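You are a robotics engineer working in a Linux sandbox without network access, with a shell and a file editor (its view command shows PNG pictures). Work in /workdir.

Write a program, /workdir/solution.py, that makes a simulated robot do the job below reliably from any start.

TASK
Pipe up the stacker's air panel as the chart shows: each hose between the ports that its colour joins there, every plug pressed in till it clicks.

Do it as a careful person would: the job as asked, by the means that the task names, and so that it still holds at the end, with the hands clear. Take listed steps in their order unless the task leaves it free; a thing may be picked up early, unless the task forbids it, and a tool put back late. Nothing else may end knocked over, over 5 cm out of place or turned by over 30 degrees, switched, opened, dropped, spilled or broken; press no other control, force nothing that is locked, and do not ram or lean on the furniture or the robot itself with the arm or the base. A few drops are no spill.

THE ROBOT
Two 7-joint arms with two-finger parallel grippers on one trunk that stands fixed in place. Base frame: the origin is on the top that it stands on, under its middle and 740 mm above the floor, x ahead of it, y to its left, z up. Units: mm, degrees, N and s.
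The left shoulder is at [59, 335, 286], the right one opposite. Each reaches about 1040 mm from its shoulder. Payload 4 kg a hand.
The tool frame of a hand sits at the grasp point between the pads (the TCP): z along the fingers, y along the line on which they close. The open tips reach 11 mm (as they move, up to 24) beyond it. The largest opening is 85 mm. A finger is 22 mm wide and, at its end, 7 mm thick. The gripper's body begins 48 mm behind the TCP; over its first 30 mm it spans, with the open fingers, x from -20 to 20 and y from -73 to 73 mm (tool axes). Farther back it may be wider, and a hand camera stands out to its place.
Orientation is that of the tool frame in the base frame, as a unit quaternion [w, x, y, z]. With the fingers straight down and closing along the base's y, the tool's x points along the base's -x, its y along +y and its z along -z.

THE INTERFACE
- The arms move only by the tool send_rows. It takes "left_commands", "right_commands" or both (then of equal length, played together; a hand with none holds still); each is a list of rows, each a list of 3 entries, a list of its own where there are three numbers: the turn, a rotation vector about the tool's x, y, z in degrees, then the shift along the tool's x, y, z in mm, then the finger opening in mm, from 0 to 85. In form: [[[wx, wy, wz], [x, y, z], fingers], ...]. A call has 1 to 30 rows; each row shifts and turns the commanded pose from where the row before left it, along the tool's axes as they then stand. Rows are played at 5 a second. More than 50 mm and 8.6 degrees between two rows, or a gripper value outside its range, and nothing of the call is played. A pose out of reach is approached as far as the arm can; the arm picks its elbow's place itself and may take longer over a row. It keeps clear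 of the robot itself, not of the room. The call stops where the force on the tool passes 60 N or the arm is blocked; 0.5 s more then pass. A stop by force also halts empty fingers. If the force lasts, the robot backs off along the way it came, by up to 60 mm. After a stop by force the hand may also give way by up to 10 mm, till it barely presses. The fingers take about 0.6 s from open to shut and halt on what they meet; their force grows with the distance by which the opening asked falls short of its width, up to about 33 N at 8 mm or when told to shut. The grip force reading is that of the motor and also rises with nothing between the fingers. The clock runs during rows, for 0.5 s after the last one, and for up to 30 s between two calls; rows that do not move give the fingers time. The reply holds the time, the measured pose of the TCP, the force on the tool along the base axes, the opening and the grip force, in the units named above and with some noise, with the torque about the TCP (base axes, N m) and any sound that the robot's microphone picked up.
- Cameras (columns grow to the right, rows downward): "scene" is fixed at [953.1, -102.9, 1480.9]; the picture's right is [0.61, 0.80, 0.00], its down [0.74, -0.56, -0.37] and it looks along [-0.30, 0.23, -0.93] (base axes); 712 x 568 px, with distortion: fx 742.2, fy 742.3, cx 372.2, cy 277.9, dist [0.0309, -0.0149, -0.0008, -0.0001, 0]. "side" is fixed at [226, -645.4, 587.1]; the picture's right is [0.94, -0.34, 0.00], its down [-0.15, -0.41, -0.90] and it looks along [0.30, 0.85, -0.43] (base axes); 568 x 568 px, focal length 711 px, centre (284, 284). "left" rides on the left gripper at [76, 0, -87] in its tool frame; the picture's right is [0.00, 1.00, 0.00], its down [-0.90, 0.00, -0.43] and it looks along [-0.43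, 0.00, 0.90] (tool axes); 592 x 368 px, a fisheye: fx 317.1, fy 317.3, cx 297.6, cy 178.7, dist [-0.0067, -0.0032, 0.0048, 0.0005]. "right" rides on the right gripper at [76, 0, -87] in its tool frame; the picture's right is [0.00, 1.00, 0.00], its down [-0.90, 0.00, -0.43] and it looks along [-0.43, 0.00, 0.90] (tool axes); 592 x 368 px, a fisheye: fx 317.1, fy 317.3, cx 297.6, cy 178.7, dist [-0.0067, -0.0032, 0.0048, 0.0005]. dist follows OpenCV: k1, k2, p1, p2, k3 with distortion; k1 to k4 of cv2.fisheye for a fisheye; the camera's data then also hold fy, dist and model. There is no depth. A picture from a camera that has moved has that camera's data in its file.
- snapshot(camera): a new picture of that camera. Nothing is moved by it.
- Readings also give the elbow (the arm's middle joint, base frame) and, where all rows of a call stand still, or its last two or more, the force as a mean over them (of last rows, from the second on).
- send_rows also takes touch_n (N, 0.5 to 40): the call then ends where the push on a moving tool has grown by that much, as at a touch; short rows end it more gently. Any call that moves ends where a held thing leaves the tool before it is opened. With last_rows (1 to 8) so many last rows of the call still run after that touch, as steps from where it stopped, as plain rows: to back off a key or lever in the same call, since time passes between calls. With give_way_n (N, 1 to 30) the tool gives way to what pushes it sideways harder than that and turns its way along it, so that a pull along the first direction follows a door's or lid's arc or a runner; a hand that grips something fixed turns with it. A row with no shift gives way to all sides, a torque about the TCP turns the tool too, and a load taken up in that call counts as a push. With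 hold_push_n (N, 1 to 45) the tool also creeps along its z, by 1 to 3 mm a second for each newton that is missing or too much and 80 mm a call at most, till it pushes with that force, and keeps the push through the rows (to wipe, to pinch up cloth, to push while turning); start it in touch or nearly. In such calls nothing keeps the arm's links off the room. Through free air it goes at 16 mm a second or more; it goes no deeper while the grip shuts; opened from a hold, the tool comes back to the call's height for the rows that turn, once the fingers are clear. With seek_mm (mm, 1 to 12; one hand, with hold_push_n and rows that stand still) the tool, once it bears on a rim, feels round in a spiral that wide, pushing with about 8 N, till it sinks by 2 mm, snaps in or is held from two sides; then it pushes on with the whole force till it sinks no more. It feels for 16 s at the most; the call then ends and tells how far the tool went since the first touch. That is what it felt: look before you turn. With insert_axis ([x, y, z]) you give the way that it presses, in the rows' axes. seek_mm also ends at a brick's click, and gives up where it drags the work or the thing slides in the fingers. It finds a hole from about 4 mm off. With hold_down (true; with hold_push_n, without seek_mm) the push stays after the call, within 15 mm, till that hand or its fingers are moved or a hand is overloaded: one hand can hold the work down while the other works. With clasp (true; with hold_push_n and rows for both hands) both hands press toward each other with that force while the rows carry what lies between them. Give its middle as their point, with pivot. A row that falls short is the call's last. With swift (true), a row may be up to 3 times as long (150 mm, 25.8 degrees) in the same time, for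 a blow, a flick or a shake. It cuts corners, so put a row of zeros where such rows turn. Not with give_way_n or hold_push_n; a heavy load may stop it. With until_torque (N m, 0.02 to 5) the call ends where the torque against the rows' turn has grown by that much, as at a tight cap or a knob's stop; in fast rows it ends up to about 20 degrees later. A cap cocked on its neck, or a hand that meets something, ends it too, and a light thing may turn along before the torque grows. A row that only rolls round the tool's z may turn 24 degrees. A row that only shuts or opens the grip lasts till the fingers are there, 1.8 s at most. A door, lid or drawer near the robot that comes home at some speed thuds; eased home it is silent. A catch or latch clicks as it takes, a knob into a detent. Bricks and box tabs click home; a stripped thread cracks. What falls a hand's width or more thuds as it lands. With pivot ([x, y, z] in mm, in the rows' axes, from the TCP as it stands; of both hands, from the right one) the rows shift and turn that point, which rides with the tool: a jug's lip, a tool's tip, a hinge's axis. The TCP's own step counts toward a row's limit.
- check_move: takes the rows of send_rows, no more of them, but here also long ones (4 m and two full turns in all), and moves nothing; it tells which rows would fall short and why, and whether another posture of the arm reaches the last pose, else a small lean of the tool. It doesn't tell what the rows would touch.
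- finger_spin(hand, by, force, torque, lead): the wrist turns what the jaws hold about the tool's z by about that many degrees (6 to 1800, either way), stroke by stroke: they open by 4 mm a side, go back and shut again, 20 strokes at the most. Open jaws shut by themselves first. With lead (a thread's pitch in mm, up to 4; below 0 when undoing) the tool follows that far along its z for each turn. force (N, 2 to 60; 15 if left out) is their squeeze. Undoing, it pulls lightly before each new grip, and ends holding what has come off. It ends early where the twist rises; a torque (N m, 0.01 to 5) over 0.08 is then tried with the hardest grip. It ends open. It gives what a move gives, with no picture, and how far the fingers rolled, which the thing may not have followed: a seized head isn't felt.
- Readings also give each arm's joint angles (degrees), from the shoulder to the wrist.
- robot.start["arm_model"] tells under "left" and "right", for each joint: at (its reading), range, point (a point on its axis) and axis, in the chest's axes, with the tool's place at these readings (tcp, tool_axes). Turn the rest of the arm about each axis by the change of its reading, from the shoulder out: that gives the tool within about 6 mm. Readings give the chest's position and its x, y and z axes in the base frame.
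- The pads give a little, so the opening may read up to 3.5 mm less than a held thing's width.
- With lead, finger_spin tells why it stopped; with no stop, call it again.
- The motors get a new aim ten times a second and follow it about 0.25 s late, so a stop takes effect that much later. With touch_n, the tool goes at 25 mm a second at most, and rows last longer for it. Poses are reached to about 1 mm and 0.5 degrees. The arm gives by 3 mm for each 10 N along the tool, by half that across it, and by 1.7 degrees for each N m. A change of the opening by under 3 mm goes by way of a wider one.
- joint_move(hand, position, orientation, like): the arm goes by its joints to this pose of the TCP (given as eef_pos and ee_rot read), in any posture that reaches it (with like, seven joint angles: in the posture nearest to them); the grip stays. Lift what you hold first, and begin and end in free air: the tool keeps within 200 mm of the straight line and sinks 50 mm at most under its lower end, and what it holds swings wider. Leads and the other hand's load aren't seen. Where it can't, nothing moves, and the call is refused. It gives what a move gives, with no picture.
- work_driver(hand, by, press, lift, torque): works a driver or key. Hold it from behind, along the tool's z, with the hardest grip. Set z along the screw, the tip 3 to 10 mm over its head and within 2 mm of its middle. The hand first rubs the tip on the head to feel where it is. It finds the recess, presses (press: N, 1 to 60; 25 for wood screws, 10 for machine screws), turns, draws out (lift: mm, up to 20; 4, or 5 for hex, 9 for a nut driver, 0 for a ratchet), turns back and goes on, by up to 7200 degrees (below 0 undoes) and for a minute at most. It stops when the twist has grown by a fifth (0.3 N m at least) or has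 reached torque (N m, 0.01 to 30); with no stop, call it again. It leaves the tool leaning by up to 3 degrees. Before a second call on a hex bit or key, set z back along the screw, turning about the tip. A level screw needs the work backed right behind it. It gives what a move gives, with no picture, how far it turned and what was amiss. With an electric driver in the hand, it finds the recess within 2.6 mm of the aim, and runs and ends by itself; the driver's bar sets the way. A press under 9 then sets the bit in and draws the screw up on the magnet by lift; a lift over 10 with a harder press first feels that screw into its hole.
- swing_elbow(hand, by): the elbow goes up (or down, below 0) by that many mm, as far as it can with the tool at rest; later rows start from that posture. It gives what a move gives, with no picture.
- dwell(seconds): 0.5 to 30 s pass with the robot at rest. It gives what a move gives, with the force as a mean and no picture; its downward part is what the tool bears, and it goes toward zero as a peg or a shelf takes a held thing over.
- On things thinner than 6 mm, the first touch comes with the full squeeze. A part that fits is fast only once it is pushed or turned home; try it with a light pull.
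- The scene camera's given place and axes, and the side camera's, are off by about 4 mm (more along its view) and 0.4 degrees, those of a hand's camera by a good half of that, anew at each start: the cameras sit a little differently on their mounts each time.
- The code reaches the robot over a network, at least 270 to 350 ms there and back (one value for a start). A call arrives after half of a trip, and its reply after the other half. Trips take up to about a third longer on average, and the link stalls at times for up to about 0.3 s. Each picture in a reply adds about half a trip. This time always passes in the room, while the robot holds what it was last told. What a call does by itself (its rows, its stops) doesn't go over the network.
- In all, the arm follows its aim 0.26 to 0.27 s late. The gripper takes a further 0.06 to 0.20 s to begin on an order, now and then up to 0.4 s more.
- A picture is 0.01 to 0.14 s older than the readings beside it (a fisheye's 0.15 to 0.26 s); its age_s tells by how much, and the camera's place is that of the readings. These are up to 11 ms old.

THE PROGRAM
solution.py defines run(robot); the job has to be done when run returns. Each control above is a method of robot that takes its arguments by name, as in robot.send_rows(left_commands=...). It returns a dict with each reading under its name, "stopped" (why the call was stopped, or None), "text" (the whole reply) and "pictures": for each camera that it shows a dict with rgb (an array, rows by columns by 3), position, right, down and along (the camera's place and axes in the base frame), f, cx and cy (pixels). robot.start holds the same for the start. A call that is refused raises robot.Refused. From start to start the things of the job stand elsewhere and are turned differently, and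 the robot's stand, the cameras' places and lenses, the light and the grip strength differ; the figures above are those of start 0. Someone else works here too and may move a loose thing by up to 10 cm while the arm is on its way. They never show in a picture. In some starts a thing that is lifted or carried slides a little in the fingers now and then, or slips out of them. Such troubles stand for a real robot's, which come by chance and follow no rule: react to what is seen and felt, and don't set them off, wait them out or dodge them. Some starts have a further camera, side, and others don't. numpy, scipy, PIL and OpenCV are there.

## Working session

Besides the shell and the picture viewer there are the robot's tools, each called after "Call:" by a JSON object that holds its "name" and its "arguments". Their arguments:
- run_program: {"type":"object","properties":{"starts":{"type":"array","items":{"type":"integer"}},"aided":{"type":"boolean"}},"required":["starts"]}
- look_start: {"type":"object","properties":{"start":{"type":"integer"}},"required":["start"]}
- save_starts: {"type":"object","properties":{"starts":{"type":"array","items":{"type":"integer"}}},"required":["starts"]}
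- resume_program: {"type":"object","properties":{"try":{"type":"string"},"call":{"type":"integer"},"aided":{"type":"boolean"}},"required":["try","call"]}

Start 0 reads:
time: 0.0
left_eef_pos: [466.4, 565.1, 281.1]
left_ee_rot: [0.0, 0.0, 1.0, 0.0]
left_contact_force: [0.7, -0.6, 0.0]
left_ft_torque: [0.0, -0.03, -0.02]
left_grip_width: 85.4
left_grip_force: 0.1
left_joint angles: [-8.0, 25.0, 34.1, 82.8, -14.1, 76.5, -137.1]
left_elbow: [237.8, 362.3, 664.7]
right_eef_pos: [499.0, -335.3, 281.0]
right_ee_rot: [0.0, 0.0, 1.0, 0.0]
right_contact_force: [0.6, 0.4, 0.3]
right_ft_torque: [-0.04, -0.02, 0.01]
right_grip_width: 85.3
right_grip_force: 0.1
right_joint angles: [39.9, 27.6, 63.1, 89.4, -25.0, 78.4, -154.4]
right_elbow: [215.0, -207.3, 655.4]
chest position: [-0.2, 0.3, 285.7]
chest axes: [[1.0, 0.0004, 0.0], [-0.0004, 1.0, 0.0], [0.0, 0.0, 1.0]]
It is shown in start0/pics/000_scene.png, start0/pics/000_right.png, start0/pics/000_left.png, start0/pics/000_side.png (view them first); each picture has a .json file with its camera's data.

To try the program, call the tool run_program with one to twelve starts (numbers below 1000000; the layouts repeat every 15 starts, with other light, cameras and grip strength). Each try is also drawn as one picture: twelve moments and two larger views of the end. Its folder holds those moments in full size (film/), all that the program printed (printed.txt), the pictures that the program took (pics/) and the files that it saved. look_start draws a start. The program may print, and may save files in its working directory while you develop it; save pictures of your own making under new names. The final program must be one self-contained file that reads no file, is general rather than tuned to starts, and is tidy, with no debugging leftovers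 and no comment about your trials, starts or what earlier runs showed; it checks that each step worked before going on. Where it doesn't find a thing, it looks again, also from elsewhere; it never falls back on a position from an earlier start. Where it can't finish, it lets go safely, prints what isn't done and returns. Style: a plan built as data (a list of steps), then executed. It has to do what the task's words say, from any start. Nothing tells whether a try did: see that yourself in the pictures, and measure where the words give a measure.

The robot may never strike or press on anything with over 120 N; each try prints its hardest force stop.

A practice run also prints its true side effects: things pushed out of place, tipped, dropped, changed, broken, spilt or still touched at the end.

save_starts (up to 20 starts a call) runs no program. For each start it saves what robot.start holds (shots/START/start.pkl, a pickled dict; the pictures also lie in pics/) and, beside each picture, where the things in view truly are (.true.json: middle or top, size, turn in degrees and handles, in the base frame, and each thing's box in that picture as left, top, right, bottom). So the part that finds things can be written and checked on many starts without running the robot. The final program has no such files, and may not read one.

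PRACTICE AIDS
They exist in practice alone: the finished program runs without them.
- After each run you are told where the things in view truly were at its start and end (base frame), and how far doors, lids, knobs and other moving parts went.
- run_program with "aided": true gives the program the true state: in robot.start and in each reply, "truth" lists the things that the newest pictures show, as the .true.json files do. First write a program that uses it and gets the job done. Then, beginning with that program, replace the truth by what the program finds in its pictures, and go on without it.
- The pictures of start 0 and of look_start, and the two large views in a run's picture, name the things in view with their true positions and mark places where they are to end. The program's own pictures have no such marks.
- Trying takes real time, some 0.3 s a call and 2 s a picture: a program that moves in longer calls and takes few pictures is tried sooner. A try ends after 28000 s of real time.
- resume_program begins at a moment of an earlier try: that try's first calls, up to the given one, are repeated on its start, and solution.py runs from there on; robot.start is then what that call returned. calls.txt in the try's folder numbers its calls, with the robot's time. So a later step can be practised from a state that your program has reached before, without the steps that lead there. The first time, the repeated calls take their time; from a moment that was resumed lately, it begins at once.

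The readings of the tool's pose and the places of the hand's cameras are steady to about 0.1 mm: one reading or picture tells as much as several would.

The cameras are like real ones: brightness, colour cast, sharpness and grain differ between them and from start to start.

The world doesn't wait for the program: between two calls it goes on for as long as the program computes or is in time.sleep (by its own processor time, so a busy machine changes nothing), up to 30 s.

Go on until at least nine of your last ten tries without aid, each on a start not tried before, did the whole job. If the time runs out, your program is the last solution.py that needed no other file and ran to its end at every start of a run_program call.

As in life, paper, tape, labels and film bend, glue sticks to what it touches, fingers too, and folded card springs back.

```bash
cd /workdir; ls -laR . | head -50; nproc; free -g; python3 -V; python3 -c "import cv2, scipy, numpy; print(cv2.__version__, scipy.__version__, numpy.__version__)"
```

```text
.:
total 16
drwxr-xr-x  4 agent agent 4096 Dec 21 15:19 .
drwxr-xr-x 22 root  root  4096 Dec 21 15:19 ..
drwxr-xr-x  2 agent agent 4096 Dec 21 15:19 pics
drwxr-xr-x  3 agent agent 4096 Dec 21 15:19 start0

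./pics:
total 8
drwxr-xr-x 2 agent agent 4096 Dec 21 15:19 .
drwxr-xr-x 4 agent agent 4096 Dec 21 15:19 ..

./start0:
total 12
drwxr-xr-x 3 agent agent 4096 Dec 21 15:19 .
drwxr-xr-x 4 agent agent 4096 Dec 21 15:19 ..
drwxr-xr-x 2 agent agent 4096 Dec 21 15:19 pics

./start0/pics:
total 1472
drwxr-xr-x 2 agent agent   4096 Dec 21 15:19 .
drwxr-xr-x 3 agent agent   4096 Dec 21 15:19 ..
-rw-r--r-- 1 agent agent    271 Jan  1  1970 000_left.json
-rw-r--r-- 1 agent agent 299589 Jan  1  1970 000_left.png
-rw-r--r-- 1 agent agent    270 Jan  1  1970 000_right.json
-rw-r--r-- 1 agent agent 279563 Jan  1  1970 000_right.png
-rw-r--r-- 1 agent agent    275 Jan  1  1970 000_scene.json
-rw-r--r-- 1 agent agent 474319 Jan  1  1970 000_scene.png
-rw-r--r-- 1 agent agent    195 Jan  1  1970 000_side.json
-rw-r--r-- 1 agent agent 418509 Jan  1  1970 000_side.png
2
               total        used        free      shared  buff/cache   available
Mem:               3           0           3           0           0           3
Swap:              0           0           0
Python 3.13.15
4.12.0 1.16.1 2.3.5
```

View /workdir/start0/pics/000_scene.png

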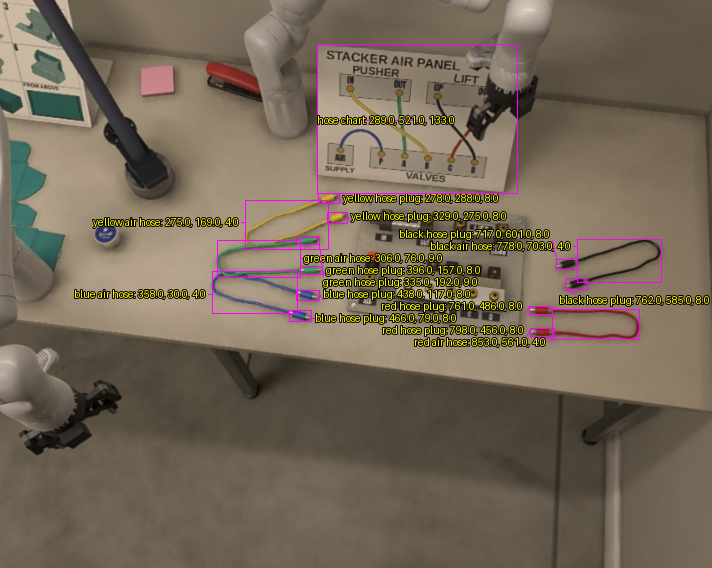

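View /workdir/start0/pics/000_right.png

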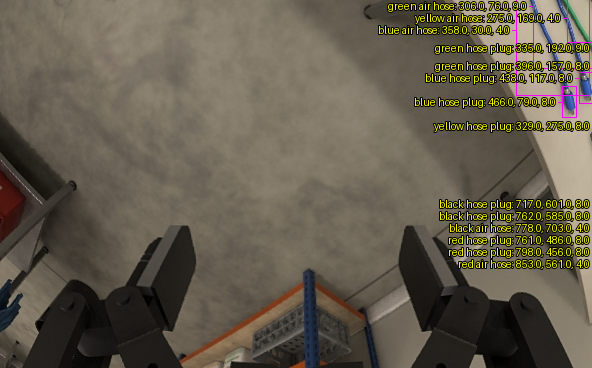

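View /workdir/start0/pics/000_left.png

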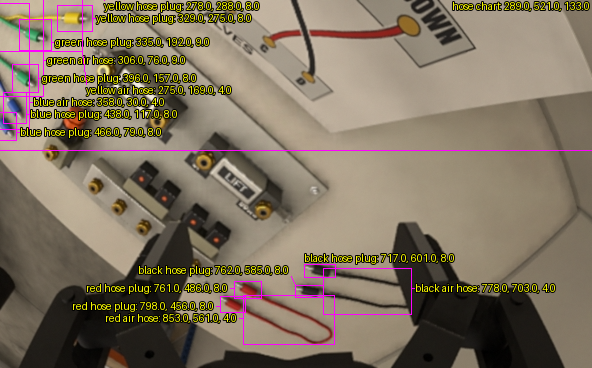

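View /workdir/start0/pics/000_side.png

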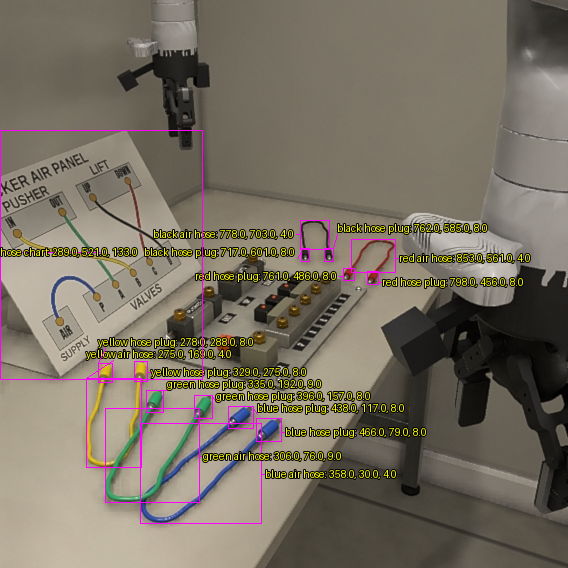

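Call:
{"name": "save_starts", "arguments": {"starts": [0,1,2,3,4,5,6,7,8,9,10,11,12,13,14,15,16,17,18,19]}}

```text
shots/0: start.pkl, pics/000_scene.true.json, pics/000_right.true.json, pics/000_left.true.json, pics/000_side.true.json
shots/1: start.pkl, pics/000_scene.true.json, pics/000_right.true.json, pics/000_left.true.json, pics/000_side.true.json
shots/2: start.pkl, pics/000_scene.true.json, pics/000_right.true.json, pics/000_left.true.json, pics/000_side.true.json
shots/3: start.pkl, pics/000_scene.true.json, pics/000_right.true.json, pics/000_left.true.json, pics/000_side.true.json
shots/4: start.pkl, pics/000_scene.true.json, pics/000_right.true.json, pics/000_left.true.json, pics/000_side.true.json
shots/5: start.pkl, pics/000_scene.true.json, pics/000_right.true.json, pics/000_left.true.json, pics/000_side.true.json
shots/6: start.pkl, pics/000_scene.true.json, pics/000_right.true.json, pics/000_left.true.json, pics/000_side.true.json
shots/7: start.pkl, pics/000_scene.true.json, pics/000_right.true.json, pics/000_left.true.json, pics/000_side.true.json
shots/8: start.pkl, pics/000_scene.true.json, pics/000_right.true.json, pics/000_left.true.json, pics/000_side.true.json
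shots/9: start.pkl, pics/000_scene.true.json, pics/000_right.true.json, pics/000_left.true.json, pics/000_side.true.json
shots/10: start.pkl, pics/000_scene.true.json, pics/000_right.true.json, pics/000_left.true.json, pics/000_side.true.json
shots/11: start.pkl, pics/000_scene.true.json, pics/000_right.true.json, pics/000_left.true.json, pics/000_side.true.json
shots/12: start.pkl, pics/000_scene.true.json, pics/000_right.true.json, pics/000_left.true.json, pics/000_side.true.json
shots/13: start.pkl, pics/000_scene.true.json, pics/000_right.true.json, pics/000_left.true.json, pics/000_side.true.json
shots/14: start.pkl, pics/000_scene.true.json, pics/000_right.true.json, pics/000_left.true.json, pics/000_side.true.json
shots/15: start.pkl, pics/000_scene.true.json, pics/000_right.true.json, pics/000_left.true.json, pics/000_side.true.json
shots/16: start.pkl, pics/000_scene.true.json, pics/000_right.true.json, pics/000_left.true.json, pics/000_side.true.json
shots/17: start.pkl, pics/000_scene.true.json, pics/000_right.true.json, pics/000_left.true.json, pics/000_side.true.json
shots/18: start.pkl, pics/000_scene.true.json, pics/000_right.true.json, pics/000_left.true.json, pics/000_side.true.json
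shots/19: start.pkl, pics/000_scene.true.json, pics/000_right.true.json, pics/000_left.true.json, pics/000_side.true.json
```

```bash
cd /workdir; cat start0/pics/*.json; ls -R shots | head -40
```

```text
{"position": [391.4, 565.6, 368.5], "right": [0.0009, 1.0, -0.0016], "down": [0.9029, -0.0002, 0.4298], "along": [0.4298, -0.0018, -0.9029], "f": 317.1, "cx": 297.6, "cy": 178.7, "fy": 317.3, "dist": [-0.0067, -0.0032, 0.0048, 0.0005], "model": "fisheye", "age_s": 0.188}{"position": [422.4, -334.2, 368.4], "right": [0.0008, 1.0, -0.0012], "down": [0.903, -0.0002, 0.4298], "along": [0.4298, -0.0014, -0.903], "f": 317.1, "cx": 297.6, "cy": 178.7, "fy": 317.3, "dist": [-0.0067, -0.0032, 0.0048, 0.0005], "model": "fisheye", "age_s": 0.193}{"position": [953.1, -102.9, 1480.9], "right": [0.6066, 0.795, 0.0], "down": [0.7381, -0.5632, -0.3715], "along": [-0.2954, 0.2254, -0.9284], "f": 742.2, "cx": 372.2, "cy": 277.9, "fy": 742.3, "dist": [0.0309, -0.0149, -0.0008, -0.0001, 0], "model": "radial", "age_s": 0.114}{"position": [226.0, -645.4, 587.1], "right": [0.9422, -0.3352, 0.0], "down": [-0.1458, -0.4099, -0.9004], "along": [0.3018, 0.8483, -0.435], "f": 711.2, "cx": 284.0, "cy": 284.0, "age_s": 0.109}shots:
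0
1
10
11
12
13
14
15
16
17
18
19
2
3
4
5
6
7
8
9

shots/0:
pics
start.pkl

shots/0/pics:
000_left.json
000_left.png
000_left.true.json
000_right.json
000_right.png
000_right.true.json
000_scene.json
000_scene.png
000_scene.true.json
000_side.json
000_side.png
000_side.true.json
```

```bash
cd /workdir; cat shots/0/pics/000_scene.true.json; echo; python3 -c "
import pickle, numpy as np
s=pickle.load(open('shots/0/start.pkl','rb'))
for k,v in s.items():
    if k=='pictures':
        for c,p in v.items(): print(c,{a:(b if a!='rgb' else b.shape) for a,b in p.items()})
    else: print(k,':',v)
"; cmp shots/0/pics/000_scene.png start0/pics/000_scene.png
```

```text
{"time_s": 0.0, "things": [{"name": "blue air hose", "centre": [358.0, 30.0, 4.0], "corners": [[448.0, 66.0, 8.0], [420.0, 105.0, 8.0], [286.0, -6.0, 3.0], [307.0, -34.0, 3.0]], "top_z": 8.0, "box": [212, 271, 297, 313]}, {"name": "blue hose plug", "centre": [466.0, 79.0, 8.0], "size": [16.0, 16.0, 47.0], "yaw": 126.0, "tilt": 90, "foot_top_z": [0.0, 16.0], "box": [289, 310, 311, 321]}, {"name": "blue hose plug", "centre": [438.0, 117.0, 8.0], "size": [16.0, 16.0, 47.0], "yaw": 126.0, "tilt": 90, "foot_top_z": [0.0, 16.0], "box": [296, 290, 319, 300]}, {"name": "green air hose", "centre": [306.0, 76.0, 9.0], "corners": [[290.0, 3.0, 11.0], [383.0, 139.0, 8.0], [325.0, 173.0, 10.0], [251.0, 20.0, 12.0]], "top_z": 12.0, "box": [217, 240, 300, 277]}, {"name": "green hose plug", "centre": [396.0, 157.0, 8.0], "size": [16.0, 16.0, 47.0], "yaw": 145.0, "tilt": 90, "foot_top_z": [0.0, 16.0], "box": [300, 266, 322, 274]}, {"name": "green hose plug", "centre": [335.0, 192.0, 9.0], "size": [16.0, 16.0, 47.0], "yaw": 152.0, "tilt": 87, "foot_top_z": [-1.0, 18.0], "box": [297, 236, 319, 244]}, {"name": "yellow air hose", "centre":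 [275.0, 169.0, 4.0], "corners": [[269.0, 85.0, 3.0], [323.0, 254.0, 8.0], [273.0, 267.0, 8.0], [237.0, 100.0, 3.0]], "top_z": 8.0, "box": [245, 200, 328, 249]}, {"name": "yellow hose plug", "centre": [329.0, 275.0, 8.0], "size": [16.0, 16.0, 47.0], "yaw": 166.0, "tilt": 90, "foot_top_z": [0.0, 16.0], "box": [327, 212, 347, 223]}, {"name": "yellow hose plug", "centre": [278.0, 288.0, 8.0], "size": [16.0, 16.0, 47.0], "yaw": 164.0, "tilt": 90, "foot_top_z": [0.0, 16.0], "box": [318, 193, 339, 203]}, {"name": "red air hose", "centre": [853.0, 561.0, 4.0], "corners": [[812.0, 473.0, 8.0], [919.0, 609.0, 3.0], [892.0, 632.0, 3.0], [775.0, 503.0, 8.0]], "top_z": 8.0, "box": [552, 309, 639, 339]}, {"name": "red hose plug", "centre": [798.0, 456.0, 8.0], "size": [16.0, 16.0, 47.0], "yaw": 141.0, "tilt": 90, "foot_top_z": [0.0, 16.0], "box": [530, 328, 554, 336]}, {"name": "red hose plug", "centre": [761.0, 486.0, 8.0], "size": [16.0, 16.0, 47.0], "yaw": 141.0, "tilt": 90, "foot_top_z": [0.0, 16.0], "box": [529, 306, 552, 314]}, {"name": "black air hose", "centre": [778.0, 703.0, 4.0], "corners": [[769.0, 606.0, 8.0], [820.0, 777.0, 3.0], [784.0, 782.0, 3.0], [724.0, 622.0, 8.0]], "top_z": 8.0, "box": [577, 239, 661, 282]}, {"name": "black hose plug", "centre": [762.0, 585.0, 8.0], "size": [16.0, 16.0, 47.0], "yaw": 161.0, "tilt": 90, "foot_top_z": [0.0, 16.0], "box": [565, 278, 587, 289]}, {"name": "black hose plug", "centre": [717.0, 601.0, 8.0], "size": [16.0, 16.0, 47.0], "yaw": 161.0, "tilt": 90, "foot_top_z": [0.0, 16.0], "box": [556, 259, 577, 269]}, {"name": "hose chart", "centre": [289.0, 521.0, 133.0], "size": [420.0, 193.0, 265.0], "yaw": 47.0, "tilt": 0, "foot_top_z": [0.0, 265.0], "box": [317, 44, 517, 193]}]}
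stopped : None
text : time: 0.0
left_eef_pos: [466.4, 565.1, 281.1]
left_ee_rot: [0.0, 0.0, 1.0, 0.0]
left_contact_force: [0.7, -0.6, 0.0]
left_ft_torque: [0.0, -0.03, -0.02]
left_grip_width: 85.4
left_grip_force: 0.1
left_joint angles: [-8.0, 25.0, 34.1, 82.8, -14.1, 76.5, -137.1]
left_elbow: [237.8, 362.3, 664.7]
right_eef_pos: [499.0, -335.3, 281.0]
right_ee_rot: [0.0, 0.0, 1.0, 0.0]
right_contact_force: [0.6, 0.4, 0.3]
right_ft_torque: [-0.04, -0.02, 0.01]
right_grip_width: 85.3
right_grip_force: 0.1
right_joint angles: [39.9, 27.6, 63.1, 89.4, -25.0, 78.4, -154.4]
right_elbow: [215.0, -207.3, 655.4]
chest position: [-0.2, 0.3, 285.7]
chest axes: [[1.0, 0.0004, 0.0], [-0.0004, 1.0, 0.0], [0.0, 0.0, 1.0]]
time : 0.0
left_eef_pos : [466.4, 565.1, 281.1]
left_ee_rot : [0.0, 0.0, 1.0, 0.0]
left_contact_force : [0.7, -0.6, 0.0]
left_ft_torque : [0.0, -0.03, -0.02]
left_grip_width : 85.4
left_grip_force : 0.1
left_joint angles : [-8.0, 25.0, 34.1, 82.8, -14.1, 76.5, -137.1]
left_elbow : [237.8, 362.3, 664.7]
right_eef_pos : [499.0, -335.3, 281.0]
right_ee_rot : [0.0, 0.0, 1.0, 0.0]
right_contact_force : [0.6, 0.4, 0.3]
right_ft_torque : [-0.04, -0.02, 0.01]
right_grip_width : 85.3
right_grip_force : 0.1
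right_joint angles : [39.9, 27.6, 63.1, 89.4, -25.0, 78.4, -154.4]
right_elbow : [215.0, -207.3, 655.4]
chest position : [-0.2, 0.3, 285.7]
chest axes : [[1.0, 0.0004, 0.0], [-0.0004, 1.0, 0.0], [0.0, 0.0, 1.0]]
scene {'position': array([ 953.1, -102.9, 1480.9]), 'right': array([0.6066, 0.795 , 0.    ]), 'down': array([ 0.7381, -0.5632, -0.3715]), 'along': array([-0.2954,  0.2254, -0.9284]), 'f': 742.2, 'cx': 372.2, 'cy': 277.9, 'fy': 742.3, 'dist': array([ 0.0309, -0.0149, -0.0008, -0.0001,  0.    ]), 'model': 'radial', 'age_s': 0.114, 'rgb': (568, 712, 3)}
right {'position': array([ 422.4, -334.2,  368.4]), 'right': array([ 8.0e-04,  1.0e+00, -1.2e-03]), 'down': array([ 9.030e-01, -2.000e-04,  4.298e-01]), 'along': array([ 0.4298, -0.0014, -0.903 ]), 'f': 317.1, 'cx': 297.6, 'cy': 178.7, 'fy': 317.3, 'dist': array([-0.0067, -0.0032,  0.0048,  0.0005]), 'model': 'fisheye', 'age_s': 0.193, 'rgb': (368, 592, 3)}
left {'position': array([391.4, 565.6, 368.5]), 'right': array([ 9.0e-04,  1.0e+00, -1.6e-03]), 'down': array([ 9.029e-01, -2.000e-04,  4.298e-01]), 'along': array([ 0.4298, -0.0018, -0.9029]), 'f': 317.1, 'cx': 297.6, 'cy': 178.7, 'fy': 317.3, 'dist': array([-0.0067, -0.0032,  0.0048,  0.0005]), 'model': 'fisheye', 'age_s': 0.188, 'rgb': (368, 592, 3)}
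side {'position': array([ 226. , -645.4,  587.1]), 'right': array([ 0.9422, -0.3352,  0.    ]), 'down': array([-0.1458, -0.4099, -0.9004]), 'along': array([ 0.3018,  0.8483, -0.435 ]), 'f': 711.2, 'cx': 284.0, 'cy': 284.0, 'age_s': 0.109, 'rgb': (568, 568, 3)}
arm_model : {'left': {'at': [-7.98, 25.03, 34.07, 82.78, -14.12, 76.47, -137.14], 'range': [[-175.0, 175.0], [-126.0, 126.0], [-175.0, 175.0], [2.0, 145.0], [-175.0, 175.0], [-117.0, 117.0], [-175.0, 175.0]], 'point': [[60.0, 330.0, -128.3], [59.3, 335.3, 0.0], [146.5, 354.0, 190.7], [238.6, 361.6, 379.8], [391.1, 494.6, 329.5], [466.8, 564.5, 304.8], [466.9, 564.3, 137.3]], 'axis': [[0.0, 0.0, -1.0], [-0.1388, 0.9903, 0.0], [0.419, 0.0587, 0.9061], [-0.6177, 0.7499, 0.237], [0.7129, 0.6611, -0.2338], [-0.68, 0.7332, -0.0002], [0.0002, -0.0001, -1.0]], 'slides': [False, False, False, False, False, False, False], 'tcp': [466.9, 564.3, -4.7], 'tool_axes': [[-1.0, 0.0003, -0.0002], [0.0003, 1.0, -0.0001], [0.0002, -0.0001, -1.0]]}, 'right': {'at': [39.87, 27.63, 63.11, 89.39, -24.98, 78.44, -154.35], 'range': [[-175.0, 175.0], [-126.0, 126.0], [-175.0, 175.0], [2.0, 145.0], [-175.0, 175.0], [-117.0, 117.0], [-175.0, 175.0]], 'point': [[60.0, -330.0, -128.3], [63.4, -334.1, 0.0], [142.4, -276.5, 186.4], [219.3, -208.5, 370.2], [405.4, -291.5, 325.8], [499.0, -336.3, 304.6], [499.1, -336.1, 137.1]], 'axis': [[0.0, 0.0, 1.0], [-0.6411, 0.7674, 0.0], [-0.3559, -0.2973, -0.8859], [0.3164, 0.8537, -0.4136], [-0.8831, 0.4243, 0.2003], [0.4331, 0.9013, 0.0001], [-0.0001, -0.0001, 1.0]], 'slides': [False, False, False, False, False, False, False], 'tcp': [499.1, -336.1, -4.9], 'tool_axes': [[-1.0, 0.0003, -0.0001], [0.0003, 1.0, 0.0001], [0.0001, 0.0001, -1.0]]}}
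shots/0/pics/000_scene.png start0/pics/000_scene.png differ: byte 43, line 3
```

```bash
cd /workdir; mkdir -p dev; cat > dev/mont.py <<'E'
import sys, cv2, numpy as np
def mont(ims, cols):
    h=max(i.shape[0] for i in ims); w=max(i.shape[1] for i in ims)
    rows=(len(ims)+cols-1)//cols
    M=np.zeros((rows*h,cols*w,3),np.uint8)
    for k,i in enumerate(ims):
        M[k//cols*h:k//cols*h+i.shape[0], k%cols*w:k%cols*w+i.shape[1]]=i
    return M
if __name__=='__main__':
    out=sys.argv[1]; cols=int(sys.argv[2])
    cv2.imwrite(out,mont([cv2.imread(f) for f in sys.argv[3:]],cols))
E
python3 dev/mont.py dev/m1.png 3 shots/{0,1,2,3,4,5}/pics/000_scene.png
python3 dev/mont.py dev/m2.png 3 shots/{6,7,8,9,10,11}/pics/000_scene.png
python3 dev/mont.py dev/m3.png 3 shots/{12,13,14,15,16,17}/pics/000_scene.png
```

```text
(no output)
```

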